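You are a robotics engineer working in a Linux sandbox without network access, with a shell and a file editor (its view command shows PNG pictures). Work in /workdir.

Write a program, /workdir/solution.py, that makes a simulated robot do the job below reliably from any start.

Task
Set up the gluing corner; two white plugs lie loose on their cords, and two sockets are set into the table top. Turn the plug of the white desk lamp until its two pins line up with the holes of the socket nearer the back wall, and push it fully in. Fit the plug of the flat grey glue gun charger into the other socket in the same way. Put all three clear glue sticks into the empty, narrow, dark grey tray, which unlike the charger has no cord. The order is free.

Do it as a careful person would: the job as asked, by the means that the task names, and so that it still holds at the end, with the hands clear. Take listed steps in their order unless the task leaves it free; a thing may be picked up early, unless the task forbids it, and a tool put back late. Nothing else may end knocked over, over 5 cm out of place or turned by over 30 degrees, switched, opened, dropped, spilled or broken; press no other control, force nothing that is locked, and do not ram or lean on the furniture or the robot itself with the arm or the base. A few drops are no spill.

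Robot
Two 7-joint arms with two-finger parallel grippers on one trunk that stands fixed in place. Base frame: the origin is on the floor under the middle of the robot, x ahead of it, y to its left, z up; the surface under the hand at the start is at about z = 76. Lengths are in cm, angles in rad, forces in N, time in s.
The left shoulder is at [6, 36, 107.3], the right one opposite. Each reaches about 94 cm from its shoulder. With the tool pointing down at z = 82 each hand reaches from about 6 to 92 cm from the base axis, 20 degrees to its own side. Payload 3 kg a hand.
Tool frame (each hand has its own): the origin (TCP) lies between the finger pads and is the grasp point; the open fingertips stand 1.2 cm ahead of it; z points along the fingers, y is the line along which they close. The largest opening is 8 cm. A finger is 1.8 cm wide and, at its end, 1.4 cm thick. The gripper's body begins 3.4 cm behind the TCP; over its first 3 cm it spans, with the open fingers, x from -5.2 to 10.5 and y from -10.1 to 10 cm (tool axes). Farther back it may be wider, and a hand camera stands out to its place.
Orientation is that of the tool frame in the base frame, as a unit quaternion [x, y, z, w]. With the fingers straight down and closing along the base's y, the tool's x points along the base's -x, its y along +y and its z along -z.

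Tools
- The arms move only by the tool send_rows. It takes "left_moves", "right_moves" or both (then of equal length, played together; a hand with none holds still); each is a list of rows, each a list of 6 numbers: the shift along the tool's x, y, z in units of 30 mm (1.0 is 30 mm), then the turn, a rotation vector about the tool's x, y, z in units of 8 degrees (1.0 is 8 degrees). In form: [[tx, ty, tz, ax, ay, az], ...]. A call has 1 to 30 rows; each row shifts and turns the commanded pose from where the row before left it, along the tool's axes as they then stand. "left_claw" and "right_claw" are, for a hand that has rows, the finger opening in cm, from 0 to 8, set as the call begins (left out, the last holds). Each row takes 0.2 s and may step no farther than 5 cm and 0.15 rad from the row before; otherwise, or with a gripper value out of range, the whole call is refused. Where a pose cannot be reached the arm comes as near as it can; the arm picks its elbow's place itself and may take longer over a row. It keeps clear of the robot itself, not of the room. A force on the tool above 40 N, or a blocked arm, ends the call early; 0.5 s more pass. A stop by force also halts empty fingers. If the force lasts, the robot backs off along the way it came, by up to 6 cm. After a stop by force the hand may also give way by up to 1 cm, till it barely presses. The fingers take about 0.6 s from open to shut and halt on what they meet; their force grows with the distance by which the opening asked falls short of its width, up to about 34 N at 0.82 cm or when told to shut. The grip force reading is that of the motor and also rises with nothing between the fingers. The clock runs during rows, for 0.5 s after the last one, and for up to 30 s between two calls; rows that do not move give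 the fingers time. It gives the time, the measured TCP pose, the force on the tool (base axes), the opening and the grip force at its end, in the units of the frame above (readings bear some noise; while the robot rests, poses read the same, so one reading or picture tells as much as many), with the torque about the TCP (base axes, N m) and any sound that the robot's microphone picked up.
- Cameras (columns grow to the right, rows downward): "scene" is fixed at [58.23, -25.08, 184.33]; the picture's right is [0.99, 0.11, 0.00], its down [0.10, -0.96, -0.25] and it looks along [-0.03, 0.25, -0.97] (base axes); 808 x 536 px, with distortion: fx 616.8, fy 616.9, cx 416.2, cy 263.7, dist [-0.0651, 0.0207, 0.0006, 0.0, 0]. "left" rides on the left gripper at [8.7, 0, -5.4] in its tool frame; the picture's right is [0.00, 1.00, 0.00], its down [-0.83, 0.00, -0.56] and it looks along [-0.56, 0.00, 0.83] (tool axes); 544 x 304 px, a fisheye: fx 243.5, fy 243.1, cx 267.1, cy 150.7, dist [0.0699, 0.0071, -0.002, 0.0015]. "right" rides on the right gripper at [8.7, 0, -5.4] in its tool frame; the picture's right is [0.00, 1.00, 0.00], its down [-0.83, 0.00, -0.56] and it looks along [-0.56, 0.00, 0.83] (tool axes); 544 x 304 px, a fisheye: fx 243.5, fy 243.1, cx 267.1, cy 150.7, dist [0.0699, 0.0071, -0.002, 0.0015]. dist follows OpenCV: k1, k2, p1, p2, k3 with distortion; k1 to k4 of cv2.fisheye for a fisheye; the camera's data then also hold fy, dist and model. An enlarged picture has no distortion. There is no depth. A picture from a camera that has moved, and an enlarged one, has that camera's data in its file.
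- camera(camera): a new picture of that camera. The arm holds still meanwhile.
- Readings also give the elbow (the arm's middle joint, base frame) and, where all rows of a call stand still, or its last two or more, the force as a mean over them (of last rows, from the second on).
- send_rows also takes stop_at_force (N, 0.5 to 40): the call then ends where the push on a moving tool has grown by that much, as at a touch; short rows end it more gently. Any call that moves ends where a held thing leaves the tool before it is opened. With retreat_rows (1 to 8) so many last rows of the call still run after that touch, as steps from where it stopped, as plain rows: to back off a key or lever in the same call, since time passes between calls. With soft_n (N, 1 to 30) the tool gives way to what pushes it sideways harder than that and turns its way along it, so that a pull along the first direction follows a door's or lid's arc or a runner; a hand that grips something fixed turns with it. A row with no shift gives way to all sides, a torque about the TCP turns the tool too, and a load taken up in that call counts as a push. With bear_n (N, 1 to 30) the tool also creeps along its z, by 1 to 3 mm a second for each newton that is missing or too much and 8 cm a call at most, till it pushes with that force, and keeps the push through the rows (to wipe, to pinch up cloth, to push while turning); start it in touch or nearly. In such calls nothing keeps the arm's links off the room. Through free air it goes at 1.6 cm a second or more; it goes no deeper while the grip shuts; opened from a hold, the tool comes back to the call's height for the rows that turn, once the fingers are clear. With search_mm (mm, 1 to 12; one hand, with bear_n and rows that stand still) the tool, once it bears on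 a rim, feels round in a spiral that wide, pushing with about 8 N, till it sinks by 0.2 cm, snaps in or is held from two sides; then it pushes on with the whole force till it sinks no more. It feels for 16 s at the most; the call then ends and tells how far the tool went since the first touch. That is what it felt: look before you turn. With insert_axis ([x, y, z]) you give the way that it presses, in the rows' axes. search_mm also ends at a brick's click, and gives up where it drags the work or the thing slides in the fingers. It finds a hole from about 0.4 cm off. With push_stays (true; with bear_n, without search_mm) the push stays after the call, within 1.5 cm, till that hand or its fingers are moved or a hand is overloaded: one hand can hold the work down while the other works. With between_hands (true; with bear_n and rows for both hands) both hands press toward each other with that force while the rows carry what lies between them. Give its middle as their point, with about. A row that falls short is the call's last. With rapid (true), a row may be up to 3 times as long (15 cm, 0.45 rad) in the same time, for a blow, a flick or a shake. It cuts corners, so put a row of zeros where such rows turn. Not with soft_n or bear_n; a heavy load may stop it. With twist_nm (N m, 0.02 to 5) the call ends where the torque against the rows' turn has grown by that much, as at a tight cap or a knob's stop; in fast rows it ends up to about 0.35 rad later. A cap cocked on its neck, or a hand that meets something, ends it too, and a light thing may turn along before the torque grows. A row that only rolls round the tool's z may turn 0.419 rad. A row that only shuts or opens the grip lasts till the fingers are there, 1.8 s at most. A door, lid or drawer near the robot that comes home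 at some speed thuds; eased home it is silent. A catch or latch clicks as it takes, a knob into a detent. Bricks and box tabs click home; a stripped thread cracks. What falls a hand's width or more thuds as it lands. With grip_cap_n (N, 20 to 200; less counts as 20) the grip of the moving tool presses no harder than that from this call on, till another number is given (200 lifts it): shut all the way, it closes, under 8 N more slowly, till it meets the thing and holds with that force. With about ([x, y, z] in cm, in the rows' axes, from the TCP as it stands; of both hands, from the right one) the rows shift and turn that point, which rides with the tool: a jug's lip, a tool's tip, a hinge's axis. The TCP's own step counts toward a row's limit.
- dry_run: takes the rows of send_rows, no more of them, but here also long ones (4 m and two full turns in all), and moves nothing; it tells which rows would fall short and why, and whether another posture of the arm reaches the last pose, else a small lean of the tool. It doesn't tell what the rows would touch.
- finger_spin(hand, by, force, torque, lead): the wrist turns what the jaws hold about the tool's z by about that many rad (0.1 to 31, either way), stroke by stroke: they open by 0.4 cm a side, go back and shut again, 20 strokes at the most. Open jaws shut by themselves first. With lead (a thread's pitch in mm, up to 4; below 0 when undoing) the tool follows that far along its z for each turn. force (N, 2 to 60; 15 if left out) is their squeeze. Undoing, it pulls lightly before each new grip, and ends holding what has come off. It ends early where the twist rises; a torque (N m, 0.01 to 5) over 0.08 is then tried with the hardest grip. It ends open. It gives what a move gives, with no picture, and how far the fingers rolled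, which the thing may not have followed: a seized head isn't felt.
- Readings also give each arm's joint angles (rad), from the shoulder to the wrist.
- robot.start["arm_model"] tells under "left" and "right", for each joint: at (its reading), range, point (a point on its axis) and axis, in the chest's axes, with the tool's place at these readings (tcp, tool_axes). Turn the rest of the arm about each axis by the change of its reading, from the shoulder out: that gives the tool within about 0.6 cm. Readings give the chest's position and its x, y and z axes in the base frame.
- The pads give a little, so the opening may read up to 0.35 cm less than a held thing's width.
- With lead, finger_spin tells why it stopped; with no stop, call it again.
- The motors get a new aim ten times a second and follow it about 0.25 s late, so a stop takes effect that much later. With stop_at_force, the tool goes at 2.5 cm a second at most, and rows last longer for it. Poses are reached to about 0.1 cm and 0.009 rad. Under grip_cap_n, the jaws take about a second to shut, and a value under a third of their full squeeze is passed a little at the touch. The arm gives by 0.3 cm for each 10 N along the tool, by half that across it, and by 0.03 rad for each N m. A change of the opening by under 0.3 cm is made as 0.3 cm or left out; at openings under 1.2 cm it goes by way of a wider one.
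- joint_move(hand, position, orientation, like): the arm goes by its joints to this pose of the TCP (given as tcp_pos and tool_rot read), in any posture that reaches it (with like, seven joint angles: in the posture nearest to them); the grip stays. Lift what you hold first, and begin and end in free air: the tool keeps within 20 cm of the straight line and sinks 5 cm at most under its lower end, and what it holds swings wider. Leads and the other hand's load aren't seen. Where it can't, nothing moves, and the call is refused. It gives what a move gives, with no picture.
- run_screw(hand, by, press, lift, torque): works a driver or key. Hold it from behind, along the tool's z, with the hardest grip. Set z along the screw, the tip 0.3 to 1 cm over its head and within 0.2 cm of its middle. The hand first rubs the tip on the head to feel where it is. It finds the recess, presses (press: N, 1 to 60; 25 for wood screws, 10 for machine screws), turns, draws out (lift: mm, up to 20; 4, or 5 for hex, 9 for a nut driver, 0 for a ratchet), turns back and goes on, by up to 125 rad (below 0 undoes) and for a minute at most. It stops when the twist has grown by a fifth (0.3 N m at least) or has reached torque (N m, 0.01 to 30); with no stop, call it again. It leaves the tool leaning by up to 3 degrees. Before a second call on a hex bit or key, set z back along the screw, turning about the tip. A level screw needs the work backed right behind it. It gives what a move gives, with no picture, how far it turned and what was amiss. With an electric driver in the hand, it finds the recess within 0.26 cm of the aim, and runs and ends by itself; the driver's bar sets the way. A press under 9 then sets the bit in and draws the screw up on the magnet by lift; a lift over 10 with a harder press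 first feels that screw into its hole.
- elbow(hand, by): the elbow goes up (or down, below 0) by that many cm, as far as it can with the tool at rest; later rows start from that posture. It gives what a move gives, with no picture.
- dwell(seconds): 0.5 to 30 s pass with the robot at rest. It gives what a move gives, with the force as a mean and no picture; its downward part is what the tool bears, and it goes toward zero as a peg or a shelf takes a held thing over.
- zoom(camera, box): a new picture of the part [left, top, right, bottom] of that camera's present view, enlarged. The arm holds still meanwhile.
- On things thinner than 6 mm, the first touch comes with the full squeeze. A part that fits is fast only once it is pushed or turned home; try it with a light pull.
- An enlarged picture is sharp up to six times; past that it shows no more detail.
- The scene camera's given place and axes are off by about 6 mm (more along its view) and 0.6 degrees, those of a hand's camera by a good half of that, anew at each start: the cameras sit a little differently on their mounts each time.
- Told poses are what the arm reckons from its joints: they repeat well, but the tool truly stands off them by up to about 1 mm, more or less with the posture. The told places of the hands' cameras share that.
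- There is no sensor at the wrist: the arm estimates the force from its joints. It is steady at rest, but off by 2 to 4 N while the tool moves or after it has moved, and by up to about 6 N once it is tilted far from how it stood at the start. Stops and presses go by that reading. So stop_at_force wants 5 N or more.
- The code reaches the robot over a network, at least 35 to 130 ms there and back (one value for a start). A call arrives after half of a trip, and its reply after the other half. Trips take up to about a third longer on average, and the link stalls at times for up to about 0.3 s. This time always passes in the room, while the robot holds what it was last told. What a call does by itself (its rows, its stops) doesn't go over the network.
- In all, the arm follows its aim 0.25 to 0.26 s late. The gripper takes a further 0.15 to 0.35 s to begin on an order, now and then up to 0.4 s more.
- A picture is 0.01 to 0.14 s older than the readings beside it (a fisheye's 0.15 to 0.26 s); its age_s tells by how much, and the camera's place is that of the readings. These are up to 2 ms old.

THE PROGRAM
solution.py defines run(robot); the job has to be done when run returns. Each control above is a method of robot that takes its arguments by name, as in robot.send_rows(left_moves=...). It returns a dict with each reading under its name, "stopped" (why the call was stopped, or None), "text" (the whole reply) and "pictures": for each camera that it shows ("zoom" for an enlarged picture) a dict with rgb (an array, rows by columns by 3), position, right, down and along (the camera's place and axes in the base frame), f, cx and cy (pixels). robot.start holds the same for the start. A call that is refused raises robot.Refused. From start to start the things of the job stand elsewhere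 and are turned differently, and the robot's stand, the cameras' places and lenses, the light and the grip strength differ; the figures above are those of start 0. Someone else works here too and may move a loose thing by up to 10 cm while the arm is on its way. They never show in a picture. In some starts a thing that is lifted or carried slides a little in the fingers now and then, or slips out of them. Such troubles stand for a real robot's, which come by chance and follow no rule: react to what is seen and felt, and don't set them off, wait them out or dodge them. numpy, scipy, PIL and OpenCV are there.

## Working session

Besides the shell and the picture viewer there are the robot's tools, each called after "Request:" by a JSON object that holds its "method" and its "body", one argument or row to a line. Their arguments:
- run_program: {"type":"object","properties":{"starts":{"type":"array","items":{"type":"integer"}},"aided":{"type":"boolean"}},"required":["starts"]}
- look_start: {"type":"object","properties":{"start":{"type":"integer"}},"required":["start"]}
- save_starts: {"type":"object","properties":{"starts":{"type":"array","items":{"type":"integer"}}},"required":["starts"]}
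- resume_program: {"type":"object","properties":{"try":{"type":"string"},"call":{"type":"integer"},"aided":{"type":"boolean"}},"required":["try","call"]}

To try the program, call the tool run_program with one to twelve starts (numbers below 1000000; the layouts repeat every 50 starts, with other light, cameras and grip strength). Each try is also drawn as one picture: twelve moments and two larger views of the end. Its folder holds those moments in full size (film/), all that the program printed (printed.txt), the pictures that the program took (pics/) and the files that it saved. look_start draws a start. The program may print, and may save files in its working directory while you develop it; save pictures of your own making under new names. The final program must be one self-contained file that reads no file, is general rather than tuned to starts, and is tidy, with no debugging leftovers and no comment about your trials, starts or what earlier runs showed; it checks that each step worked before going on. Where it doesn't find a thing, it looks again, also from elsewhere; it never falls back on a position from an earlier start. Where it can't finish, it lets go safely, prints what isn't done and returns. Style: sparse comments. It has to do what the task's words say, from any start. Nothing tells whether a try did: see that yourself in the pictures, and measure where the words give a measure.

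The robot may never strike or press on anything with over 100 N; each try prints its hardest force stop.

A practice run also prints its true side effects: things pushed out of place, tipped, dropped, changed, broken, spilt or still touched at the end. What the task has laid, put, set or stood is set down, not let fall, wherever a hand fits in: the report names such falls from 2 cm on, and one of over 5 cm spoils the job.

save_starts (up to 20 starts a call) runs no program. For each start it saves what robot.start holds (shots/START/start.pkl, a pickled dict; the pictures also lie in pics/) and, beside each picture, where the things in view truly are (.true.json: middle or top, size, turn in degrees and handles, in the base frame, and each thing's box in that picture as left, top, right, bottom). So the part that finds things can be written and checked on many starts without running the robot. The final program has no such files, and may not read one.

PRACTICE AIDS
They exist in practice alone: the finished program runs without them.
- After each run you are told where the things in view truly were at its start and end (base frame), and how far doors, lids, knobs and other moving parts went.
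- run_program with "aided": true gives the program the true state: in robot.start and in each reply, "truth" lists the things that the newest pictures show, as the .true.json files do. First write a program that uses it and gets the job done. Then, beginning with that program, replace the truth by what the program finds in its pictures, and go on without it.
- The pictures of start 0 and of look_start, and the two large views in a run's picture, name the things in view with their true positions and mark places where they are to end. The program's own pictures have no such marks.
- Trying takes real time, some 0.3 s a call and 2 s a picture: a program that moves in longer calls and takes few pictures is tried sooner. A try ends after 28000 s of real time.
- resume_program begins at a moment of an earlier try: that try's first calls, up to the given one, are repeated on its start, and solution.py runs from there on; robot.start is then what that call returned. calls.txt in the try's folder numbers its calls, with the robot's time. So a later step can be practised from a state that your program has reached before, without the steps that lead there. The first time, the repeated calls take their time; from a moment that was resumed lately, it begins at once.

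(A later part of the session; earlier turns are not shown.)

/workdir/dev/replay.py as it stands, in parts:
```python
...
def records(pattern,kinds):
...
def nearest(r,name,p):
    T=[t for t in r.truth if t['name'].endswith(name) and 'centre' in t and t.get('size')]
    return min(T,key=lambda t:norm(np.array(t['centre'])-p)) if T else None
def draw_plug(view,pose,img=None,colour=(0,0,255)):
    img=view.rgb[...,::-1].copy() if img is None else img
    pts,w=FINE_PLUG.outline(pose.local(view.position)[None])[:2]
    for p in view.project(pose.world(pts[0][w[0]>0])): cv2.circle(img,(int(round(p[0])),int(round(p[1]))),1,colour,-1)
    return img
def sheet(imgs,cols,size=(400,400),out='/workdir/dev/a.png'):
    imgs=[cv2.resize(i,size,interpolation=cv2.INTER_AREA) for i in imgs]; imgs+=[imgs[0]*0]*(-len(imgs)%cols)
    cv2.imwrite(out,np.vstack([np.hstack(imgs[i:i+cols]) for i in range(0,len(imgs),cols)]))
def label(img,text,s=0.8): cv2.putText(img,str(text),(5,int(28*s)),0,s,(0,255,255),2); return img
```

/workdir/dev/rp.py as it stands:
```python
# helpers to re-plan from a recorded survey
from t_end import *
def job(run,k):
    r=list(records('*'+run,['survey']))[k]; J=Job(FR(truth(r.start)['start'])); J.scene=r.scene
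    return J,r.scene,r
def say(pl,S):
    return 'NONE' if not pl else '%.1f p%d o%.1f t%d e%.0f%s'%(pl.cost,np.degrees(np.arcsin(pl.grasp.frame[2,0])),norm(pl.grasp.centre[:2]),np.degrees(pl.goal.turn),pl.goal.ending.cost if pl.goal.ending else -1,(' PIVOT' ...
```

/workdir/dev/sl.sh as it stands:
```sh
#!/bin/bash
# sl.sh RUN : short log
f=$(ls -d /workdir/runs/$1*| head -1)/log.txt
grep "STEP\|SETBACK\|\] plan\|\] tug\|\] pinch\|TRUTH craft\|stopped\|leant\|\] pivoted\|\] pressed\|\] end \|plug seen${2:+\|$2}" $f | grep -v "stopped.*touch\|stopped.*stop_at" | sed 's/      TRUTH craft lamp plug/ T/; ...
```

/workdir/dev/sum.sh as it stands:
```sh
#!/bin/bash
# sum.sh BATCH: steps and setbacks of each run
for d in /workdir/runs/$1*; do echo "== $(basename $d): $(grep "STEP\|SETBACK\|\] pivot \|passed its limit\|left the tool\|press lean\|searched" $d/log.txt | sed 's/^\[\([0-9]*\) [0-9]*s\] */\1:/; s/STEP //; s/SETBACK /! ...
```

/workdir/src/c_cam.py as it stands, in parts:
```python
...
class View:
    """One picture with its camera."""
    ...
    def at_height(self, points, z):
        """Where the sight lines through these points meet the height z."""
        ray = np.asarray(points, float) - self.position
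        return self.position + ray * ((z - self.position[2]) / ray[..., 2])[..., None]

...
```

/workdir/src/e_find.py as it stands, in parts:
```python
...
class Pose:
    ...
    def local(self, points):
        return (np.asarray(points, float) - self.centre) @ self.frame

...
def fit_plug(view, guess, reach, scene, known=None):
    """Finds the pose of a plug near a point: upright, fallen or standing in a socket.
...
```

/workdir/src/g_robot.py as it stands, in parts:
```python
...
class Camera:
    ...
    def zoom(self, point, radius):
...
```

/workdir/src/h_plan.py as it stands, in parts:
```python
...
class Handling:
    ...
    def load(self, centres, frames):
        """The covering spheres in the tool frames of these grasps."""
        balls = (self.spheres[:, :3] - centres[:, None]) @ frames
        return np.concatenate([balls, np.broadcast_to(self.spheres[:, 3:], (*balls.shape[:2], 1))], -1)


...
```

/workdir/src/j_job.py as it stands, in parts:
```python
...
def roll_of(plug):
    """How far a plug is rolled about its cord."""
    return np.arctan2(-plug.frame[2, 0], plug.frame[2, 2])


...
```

```bash
cd /workdir; dev/sum.sh 079; dev/sl.sh 079_start655 "press " | tail -42; sed -n 219,293p src/e_find.py; sed -n 71,171p src/d_fit.py
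```

```text
== 079_start655: 18:sticks 77:sticks 79:!the glue stick is not where it was 89:charger 128:lamp 136:pivot 159:press 189:press 216:!the plug does not go fully in 227:lamp 249:sticks 251:!the glue stick is not where it was 262:lamp 289:press 318:!the plug came out of the holes 328:lamp 331:!the plug is not where it was 348:lamp 351:!the plug is not where it was 362:lamp 365:!the plug is not where it was 376:lamp 379:!the plug is not where it was 391:lamp 394:!the plug is not where it was 410:searched (-62 8) False 415:searched (-62 40) False 419:searched (-38 40) False 424:searched (-38 8) False 428:searched (-14 10) False 
Not done: the lamp's plug is not in its socket
== 079_start659: 18:sticks 80:lamp 105:press 128:charger 158:press 196:press 
== 079_start685: 19:sticks 77:lamp 103:press 129:charger 
== 079_start710: 18:sticks 53:!the glue stick is not where it was 64:lamp 90:press 115:charger 151:sticks 
[276]  T err [0.10 0.01 0.06] z 80.60 yaw err -1.13 tilt 5.79 true 6
[280]     row 6  changed by as much as was asked; the commanded pose now l
[281]     row 2 (right hand): it sank and bears again, or is held from two sides; the commanded pose is now t
[286]  T err [0.10 -0.00 -0.02] z 78.50 yaw err -1.11 tilt 3.11 true 8
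[286] end 0.57 [9.22 3.03 -2.17] False
[289] press lean -48.00
[294] press touch [-0.94 -0.17 0.03] [-0.92 -0.15 5.60]
[303] pressed [-0.84 -0.16 -0.09] False
[306] press seen [-0.29 -0.38 1.56] 0.12
[306]  T err [4.28 0.82 0.41] z 78.30 yaw err 166.67 tilt 0.00 true 62
[316]  T err [-1.11 -0.34 -0.10] z 78.30 yaw err 3.46 tilt 12.36 true 62
[318] SETBACK the plug came out of the holes
[326]  T err [-1.13 -0.35 -0.06] z 78.30 yaw err 3.23 tilt 12.71 true 62
[328] STEP lamp
[328] plan 7.80 grasp [0.00 1.10 0.42] 45.00 skew 0.00 goal [0.00 0.00 1.20] turn -15.81
[331] plug seen [0.73 -0.13 -0.46] 0.24 25.68
[331]  T err [0.08 -0.14 -0.44] z 78.30 yaw err -6.34 tilt 25.68 true 62
[331] SETBACK the plug is not where it was
[346]  T err [-1.17 -0.32 -0.13] z 78.30 yaw err 5.64 tilt 13.66 true 62
[348] STEP lamp
[348] plan 6.97 grasp [0.00 1.10 0.42] 45.00 skew 0.00 goal [0.00 0.00 1.20] turn -18.34
[351] plug seen [-0.12 0.37 -1.11] 0.21 58.41
[351]  T err [-0.34 0.37 -0.81] z 78.30 yaw err -5.92 tilt 58.41 true 62
[351] SETBACK the plug is not where it was
[361]  T err [-0.24 3.35 0.95] z 78.30 yaw err 179.16 tilt 19.03 true 62
[362] STEP lamp
[362] plan 31.17 grasp [0.00 0.00 0.40] 42.00 skew 0.00 goal [-10.88 -3.71 2.18] turn -90.00
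[365] plug seen [2.37 -1.41 -0.01] 0.21 10.14
[365]  T err [2.16 1.75 0.91] z 78.30 yaw err 166.64 tilt 10.14 true 62
[365] SETBACK the plug is not where it was
[375]  T err [-1.17 -0.32 -0.13] z 78.30 yaw err 5.57 tilt 13.88 true 62
[376] STEP lamp
[376] plan 7.09 grasp [0.00 1.10 0.42] 45.00 skew 0.00 goal [0.00 0.00 1.20] turn -18.24
[379] plug seen [0.80 -0.15 -0.13] 0.23 21.13
[379]  T err [0.11 -0.19 -0.23] z 78.30 yaw err -5.55 tilt 21.13 true 62
[379] SETBACK the plug is not where it was
[389]  T err [-0.22 3.42 0.93] z 78.30 yaw err -178.89 tilt 18.93 true 62
[391] STEP lamp
[391] plan 33.83 grasp [0.54 -2.03 0.50] 32.00 skew 0.00 goal [-8.64 -1.64 2.19] turn -90.00
[394] plug seen [1.42 -0.07 -0.46] 0.19 42.11
[394]  T err [2.00 2.99 0.66] z 78.30 yaw err 154.66 tilt 42.11 true 62
[394] SETBACK the plug is not where it was
PLUG_LIES = ([(pitch, 0) for pitch in (-1.15, -0.75, -0.4, 0, 0.45, 0.85)]
             + [(0, roll) for roll in (-1.57, -1.05, -0.55, 0.55, 1.05, 1.57, np.pi)])


def plug_candidates(top, free):
    """Smooth, light oblongs like an upright plug, and rings of sharp edges like the rim of a fallen one."""
    grey, blue = (top.blurred(0.6, image) - np.median(image[free]) for image in (top.grey, top.blue))
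    free = free & (grey > -0.4) & (np.abs(blue) < 0.055)
    angles = np.radians(np.arange(0, 180, 10.0))
    oblongs = np.maximum(*(outline_maps(top, rectangle(half, top.step, 0.4), angles, 0.2, 0.004) - rarity
                           for half, rarity in ((PLUG_HALF, 0), (PLUG_HALF[::-1], 0.08))))
    oblongs -= np.minimum(8 * top.blurred(0.6, np.abs(top.blurred(0.1) - top.blurred(0.3))), 0.2)
    slopes = np.dstack(np.gradient(top.blurred(0.1) - top.blurred(0.4)))
    slopes /= norm(slopes)[..., None] + 0.008
    disc = cv2.getStructuringElement(cv2.MORPH_ELLIPSE, (9, 9))
    rings = np.mean([ndimage.shift(cv2.dilate(np.abs(slopes @ way) ** 3, disc), np.rint(-2.1 * way / top.step), order=0)
                     for way in heading(np.arange(16) * np.pi / 8)[:, :2]], 0)
    return peaks(top, oblongs * free, angles, 3.0, 5) + peaks(top, (rings[None] - 0.08) * free, angles, 3.0, 5)


def fit_plug(view, guess, reach, scene, known=None):
    """Finds the pose of a plug near a point: upright, fallen or standing in a socket.

    A known turn counts where the picture hides the cord's sleeve."""
    edge_map, floor = EdgeMap(view, guess, 4.8 + reach), scene.floor
    for socket in scene.sockets.values():
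        edge_map.discount(socket.world(rectangle(PLATE_HALF, 0.2)[0]))

    def pose(x):
        frames = yawed(x[:, 2]) @ rot(x[:, 3:4] * [1, 0, 0]) @ rot(x[:, 4:5] * [0, 1, 0])
        points, height = guess + x[:, :2] @ edge_map.axes[:2], rest_height(frames) + x[:, 5]
        return view.at_height(points, floor(view.at_height(points, TABLE_Z + 0.4 + height)) + height), frames

    def score(shape, slack):
        return lambda x: (shape.match(edge_map, *pose(x), slack) - 0.06 * x[:, 3] ** 2
                          - np.minimum(0.15 * x[:, 4] ** 2, 0.04) - 0.015 * np.log1p((x[:, 5] / 0.25) ** 2)
                          - (0 if known is None else 0.12 * (np.cos(x[:, 2] - known) < 0.7)))

    line = np.arange(-reach, reach + 0.01, 0.4)
    yaws = np.arange(24) * np.pi / 12
    starts = []
    for lie, quarter in itertools.product(PLUG_LIES, np.split(yaws, 4)):
        x = np.array([(a, b, yaw, *lie, 0) for a in line for b in line for yaw in quarter])
        starts.append(x[score(ROUGH_PLUG, 0.4)(x).argmax()])
    x, _ = climb(score(ROUGH_PLUG, 0.25), starts, [0.2, 0.2, 0.1, 0.2, 0.12, 0.1], 5, 30)
    x, _ = climb(score(ROUGH_PLUG, 0.15), x[:14], [0.1, 0.1, 0.06, 0.1, 0.08, 0.15], 5)
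    x = np.concatenate([x[:6], x[:3] * [1, 1, 1, -1, -1, 1] + [0, 0, np.pi, 0, 0, 0]])
    x, _ = climb(score(FINE_PLUG, 0.08), x, [0.06, 0.06, 0.04, 0.08, 0.08, 0.3], 8)
    x, values = climb(score(FINE_PLUG, 0), x[:5], [0.02, 0.02, 0.015, 0.03, 0.03, 0.15], 8)
    centres, frames = pose(x)
    found = Pose(centres[0], frames[0], values[0])
    for socket in scene.sockets.values():
        if norm((view.at_height(found.centre, PLATE_Z + 2) - socket.centre)[:2]) < 1.5:
            return max(found, fit_plugged(view, socket), key=lambda plug: plug.score - 0.05 * (plug is found))
    return found


def fit_plugged(view, socket):
    """The pose of a plug whose pins are in a socket's holes, however deep."""
    edge_map = EdgeMap(view, socket.centre + 2 * UP, 5.5)

    def pose(x):
        return socket.world(SEATED + x[:, :3]), socket.frame @ yawed(x[:, 3])

    def score(slack):
        return lambda x: (FINE_PLUG.match(edge_map, *pose(x), slack, PLATE_Z + 0.1) - 0.3 * norm(x[:, :2]) ** 2
                          - np.abs(x[:, 2] - np.clip(x[:, 2], -0.1, PIN_LENGTH)) - np.cos(x[:, 3]) ** 2)

    x = [(0, 0, height, turn) for height in (0, 0.5, 1.0, 1.5) for turn in (np.pi / 2, -np.pi / 2)]
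    x, _ = climb(score(0.12), x, [0.12, 0.12, 0.15, 0.02])
    x, values = climb(score(0), x[:4], [0.04, 0.04, 0.08, 0.01], 8)
    centres, frames = pose(x)
    return Pose(centres[0], frames[0], values[0])


def climb(score, starts, spread, rounds=6, tries=40, shrink=0.7):
    """Improves each start by a narrowing random search; returns them, best first, with scores."""
    random = np.random.default_rng(0)
    best = np.array(starts, float, ndmin=2)
    count, size = best.shape
    steps = np.tile(np.diag(np.broadcast_to(spread, size).astype(float)), (count, 1, 1))
    mean, rows, elite = best.copy(), np.arange(count), max(tries // 6, 3)
    for _ in range(rounds):
        trials = mean[:, None] + random.standard_normal((count, tries, steps.shape[1])) @ steps
        trials[:, 0], trials[:, 1] = best, mean
        values = score(trials.reshape(-1, size)).reshape(count, tries)
        order = np.argsort(-values, axis=1)[:, :elite]
        chosen = trials[rows[:, None], order]
        moved = (chosen - mean[:, None]) * 0.5 / np.sqrt(elite)
        steps = np.linalg.qr(np.concatenate([steps * shrink, moved], 1), mode="r")
        best, mean, top = chosen[:, 0], chosen.mean(1), values[rows, order[:, 0]]
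    order = np.argsort(-top)
    return best[order], top[order]


PLUG_HALF = np.array([1.8, 2.0, 1.2])
PLUG_ROUND, PIN_RADIUS = 0.62, 0.21
PIN_LENGTH, PIN_TIPS = 1.9, np.array([[-0.95, 0, -3.1], [0.95, 0, -3.1]])
PIN_ENDS = np.array([0, 0, -2.9])
SEATED = np.array([0, 0, PLUG_HALF[2]])
SLEEVE_END, SLEEVE_RADIUS = np.array([0, -3.35, 0.15]), 0.55


def box_edges(half, counts):
    """Points on a box's edges, each with its direction, outward diagonal and share of length."""
    rows = []
    for axis, count in enumerate(counts):
        for signs in itertools.product((-1, 1), repeat=2):
            out = np.insert(np.array(signs, float), axis, 0)
            way = np.eye(3)[axis]
            for t in (np.arange(count) + 0.5) / count * 2 - 1:
                rows.append([*(out + t * way) * half, *way, *out, 2 * half[axis] / count])
    rows = np.array(rows)
    return rows[:, :3], rows[:, 3:6], rows[:, 6:9], rows[:, 9]


class PlugShape:
    """Outline of a plug: a rounded box with pins toward -z and the cord's sleeve toward -y."""

    def __init__(self, density):
        core = PLUG_HALF - PLUG_ROUND
        points, ways, outs, lengths = box_edges(core, (density, density, density // 2))
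        rows = [(*point, *way, length, PLUG_ROUND) for point, way, length in zip(points, ways, lengths)]
        corners = np.repeat(list(itertools.product((-1, 1), repeat=3)), 3, 0)
        rows += [(*corner * core, *unit(corner * (1 + np.eye(3)[k % 3])), 0.25, PLUG_ROUND)
                 for k, corner in enumerate(corners)]
        self.outs = np.concatenate([outs, corners])
        self.domed = np.arange(len(rows)) >= len(outs)
        count = density // 2 + 1
        for side in (-1, 1):
            rows += [(0, y, SLEEVE_END[2], 0, side, 0, 2.2 / count, SLEEVE_RADIUS)
                     for y in np.linspace(-2.2, -3.2, count)]
            rows += [(x, 0, z, 0, 0, side, 1.6 / count, PIN_RADIUS)
                     for x in PIN_TIPS[:, 0] for z in np.linspace(-1.45, -2.75, count)]
        for x, z, _ in heading(np.linspace(0, 2 * np.pi, density, endpoint=False)):
            rows.append((*SLEEVE_END + SLEEVE_RADIUS * np.array([x, 0, z]), -z, 0, x, 2.5 / density, 0))
        rows += [(*(tip + PIN_RADIUS * UP), 0, 0, -1, 0.8, PIN_RADIUS) for tip in PIN_TIPS]
        self.domed = np.r_[self.domed, np.arange(len(self.outs), len(rows)) >= len(rows) - 2]
        rows = np.array(rows)
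        self.points, self.ways, self.lengths, self.radii = rows[:, :3], rows[:, 3:6], rows[:, 6], rows[:, 7:]

    def outline(self, eye):
        """For eyes in the plug's frame: outline points, weights, tangents and the length that should stand out."""
        sight = unit(eye[:, None] - self.points)
        normal, n = np.cross(self.ways, sight), len(self.outs)
        weight = norm(normal) * self.lengths
        normal = unit(normal)
        normal[:, self.domed] = np.cross(sight[:, self.domed], normal[:, self.domed])
        normal[:, :n] *= np.sign(dot(normal[:, :n], self.outs))[..., None]
        weight[:, :n] *= (normal[:, :n] * self.outs).min(-1) > -1e-6
        points = self.points + self.radii * normal
        planes = (np.multiply.outer((-1, 1), PLUG_HALF - 0.06)[:, None, None] - points[:, n:]) / (sight[:, n:] + 1e-9)
        enter, leave = planes.min(0).max(-1), planes.max(0).min(-1)
        weight[:, n:] *= np.maximum(enter, 0) > leave
        faint = dot(weight[:, n:], (enter < leave) & (self.points[n:, 1] < 0))
        return points, weight, np.cross(normal, sight), weight.sum(1) - 0.65 * faint

    def match(self, edge_map, centres, frames, slack, floor=-np.inf):
        """How well a picture's edges follow the outline above a floor, for each pose."""
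        points, weight, tangents, length = self.outline(turned(inv(frames), edge_map.eye - centres))
        points = points @ inv(frames) + centres[:, None]
        sunk = weight * (points[..., 2] < floor)
        followed = dot(edge_map.support(points, tangents @ inv(frames), slack), weight - sunk)
        return 2 * followed / (length - sunk.sum(1) + 19)


ROUGH_PLUG, FINE_PLUG = PlugShape(4), PlugShape(8)


def rest_height(frames):
    """Height of a plug's middle over the level surface that it rests on."""
    up = frames[..., 2, :]
    body = np.abs(up) @ (PLUG_HALF - PLUG_ROUND) + PLUG_ROUND
    return np.maximum(np.maximum(body, (-up @ PIN_TIPS.T).max(-1)), SLEEVE_RADIUS - up @ SLEEVE_END)
```

```bash
cd /workdir/dev; cat > t28.py <<'EOF'
from rp import *
imgs=[]
for r in list(records('079_start655',['plug']))[-5:-1]:
    f=fit_plug(r.view,r.plug.centre,1.6,r.scene,r.plug.yaw); t=nearest(r,'plug',r.plug.centre)
    print(r.n,f.score,np.degrees(f.tilt),t['centre'],t['yaw'],t['tilt'],r.scene.table.local(t['centre']),r.scene.table.local(r.plug.centre))
    imgs.append(draw_plug(r.view,f))
F=sorted(glob.glob('/workdir/runs/076_start701/pics/*zoom.png')); 
Z=[f for f in F if json.load(open(f[:-4]+'.json'))['position'][2]<100]
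imgs+=[label(cv2.imread(f),f[-12:]) for f in Z[-4:]]
sheet(imgs,4,(390,390))
EOF
python3 t28.py
```

```text
331 0.23769280669380136 25.679927890993415 [90.0, -17.0, 78.3] 107.0 62 [-4.3  -0.79  1.4 ] [-5.34 -0.9   2.27]
351 0.20621879744339963 58.405963718197846 [90.0, -17.0, 78.3] 107.0 62 [-4.3  -0.79  1.4 ] [-5.32 -0.89  2.2 ]
365 0.2138141749399098 10.135956806197587 [90.0, -17.0, 78.3] 107.0 62 [-4.3  -0.79  1.4 ] [-4.19  2.31  3.25]
379 0.2337240690214495 21.126035057405172 [90.0, -17.0, 78.3] 107.0 62 [-4.3  -0.79  1.4 ] [-5.32 -0.89  2.19]
```

View /workdir/dev/a.png

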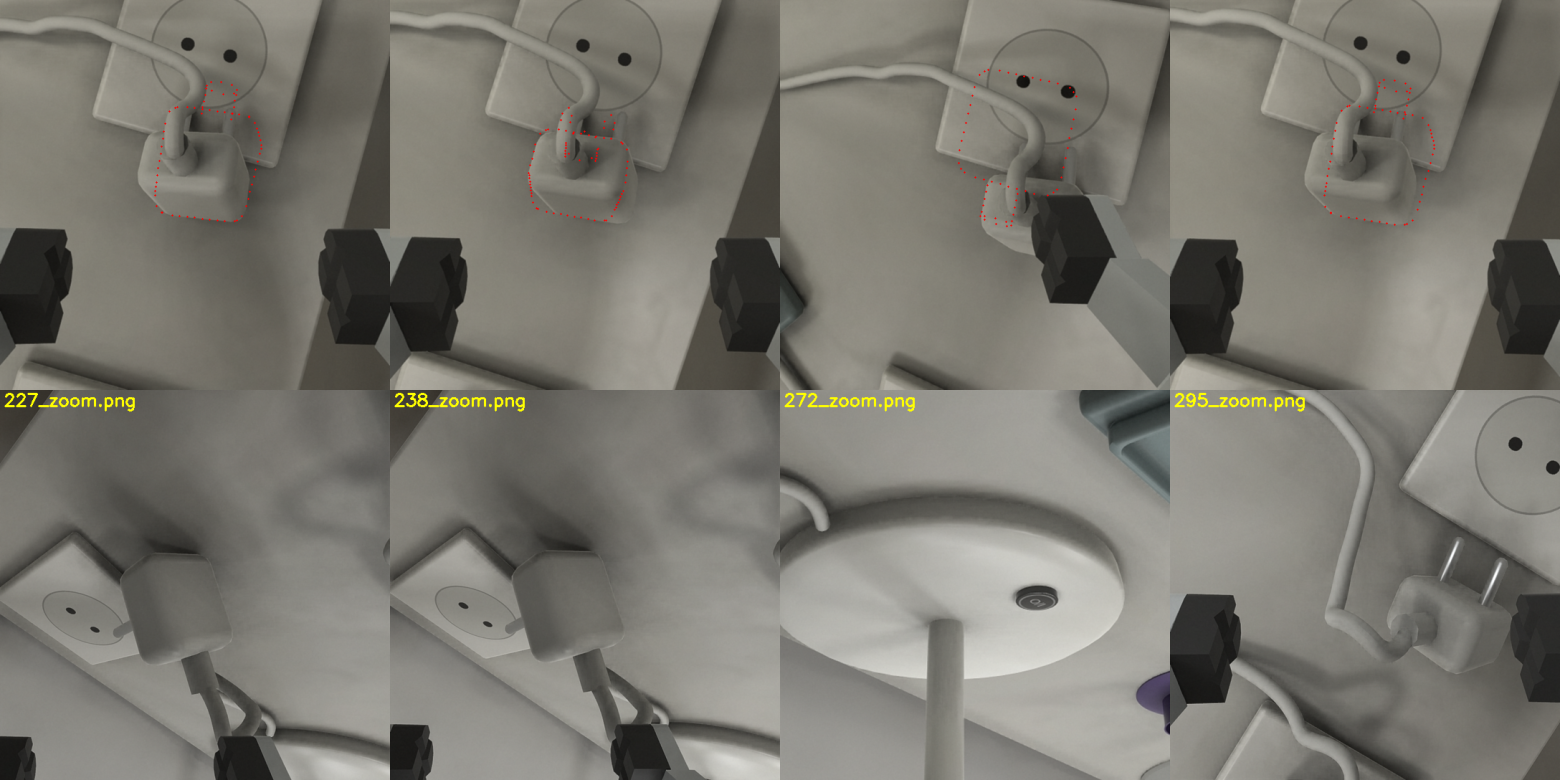

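```bash
cd /workdir/dev; sed -n 294,323p ../src/e_find.py; cat ../runs/076_start701/printed.txt; cat > t29.py <<'EOF'
from rp import *
cases=[]
for r in list(records('079_start655',['plug']))[-5:-1]:
    if r.n!=365: cases.append((r.view,r.plug.centre,r.scene,r.plug.yaw))
S=list(records('077_start701',['survey']))[0].scene
for n in (227,238,295):
    v=View(pic(f'/workdir/runs/076_start701/pics/{n}_zoom.png')); g=v.at_height(v.position+v.axes[2],78.6)
    if n==295: g=v.at_height(v.position+np.r_[(np.array([390,325])-v.centre)/v.focal,1]@v.axes,78)
    cases.append((v,g,S,None))
imgs=[]
for v,g,S,y in cases:
    t=time.time(); f=fit_plug(v,g,1.6,S,y); print('%.2f tilt %.0f roll %.0f yaw %.0f'%(f.score,np.degrees(f.tilt),np.degrees(roll_of(f)),np.degrees(f.yaw)),f.centre,'%.1fs'%(time.time()-t)); imgs.append(draw_plug(v,f))
sheet(imgs,3,(450,450))
EOF
python3 t29.py
```

```text
def fit_held_plug(view, tool, guess, floor=-np.inf, felt=None):
    """A plug's pose in the tool frame; the pads leave it free only in their own plane.

    The outline tells little of its pitch: that comes from the guess, or from where the pins were
    felt along the x of a pose."""
    edge_map = EdgeMap(view, tool.world(guess.centre), 4.6, 0.35)
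    pinched = guess.frame[:, np.abs(guess.frame[1]).argmax()]
    flush = rot(np.cross(pinched, [0, np.sign(pinched[1]), 0])) @ guess.frame

    def pose(x):
        return guess.centre * [1, 0, 1] + x[:, :3], rot(x[:, 3:]) @ flush

    def score(shape, slack):
        def value(x):
            centres, frames = pose(x)
            doubt = np.log1p((x / [1.5, 0.2, 1.5, 0.06, 0.7 if felt else 0.12, 0.06]) ** 2).sum(1)
            if felt:
                doubt += (felt.local(tool.world(centres + frames @ PIN_ENDS))[:, 0] / 0.25) ** 2
            return shape.match(edge_map, tool.world(centres), tool.frame @ frames, slack, floor) - 0.03 * doubt
        return value

    line = np.arange(-1.5, 1.51, 0.15)
    pitches = np.radians(np.arange(-40, 41, 5))
    x = np.array(list(itertools.product(line, [0], line, [0], pitches, [0])))
    values = score(ROUGH_PLUG, 0.15)(x).reshape(-1, len(pitches))
    x = x.reshape(-1, len(pitches), 6)[values.argmax(0), np.arange(len(pitches))]
    x, _ = climb(score(FINE_PLUG, 0.08), x, [0.08, 0.05, 0.08, 0.03, 0.04, 0.03], 9)
    x, values = climb(score(FINE_PLUG, 0), x[:6], [0.03, 0.02, 0.03, 0.005, 0.02, 0.005], 12, 60, 0.8)
    centres, frames = pose(x)
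    return Pose(centres[0], frames[0], values[0])
Setback (lamp): the thing slipped out
Setback (charger): the thing slipped out
Setback (lamp): the thing cannot be carried there in this grasp
Setback (lamp): the plug is not where it was
Setback (lamp): the plug is not where it was
Setback (lamp): the plug is not where it was
Setback (lamp): the plug is not where it was
Not done: the lamp's plug is not in its socket
0.24 tilt 26 roll -6 yaw -262 [ 89.7  -17.3   78.71] 1.4s
0.21 tilt 58 roll 2 yaw -258 [ 88.86 -16.78  77.98] 1.5s
0.23 tilt 21 roll -4 yaw -260 [ 89.78 -17.3   78.96] 1.5s
0.22 tilt 6 roll 4 yaw -124 [ 92.48 -31.79  79.23] 1.5s
0.23 tilt 51 roll 2 yaw -211 [ 89.39 -30.95  78.03] 1.5s
0.21 tilt 62 roll -61 yaw -52 [ 88.72 -30.95  78.36] 1.7s
```

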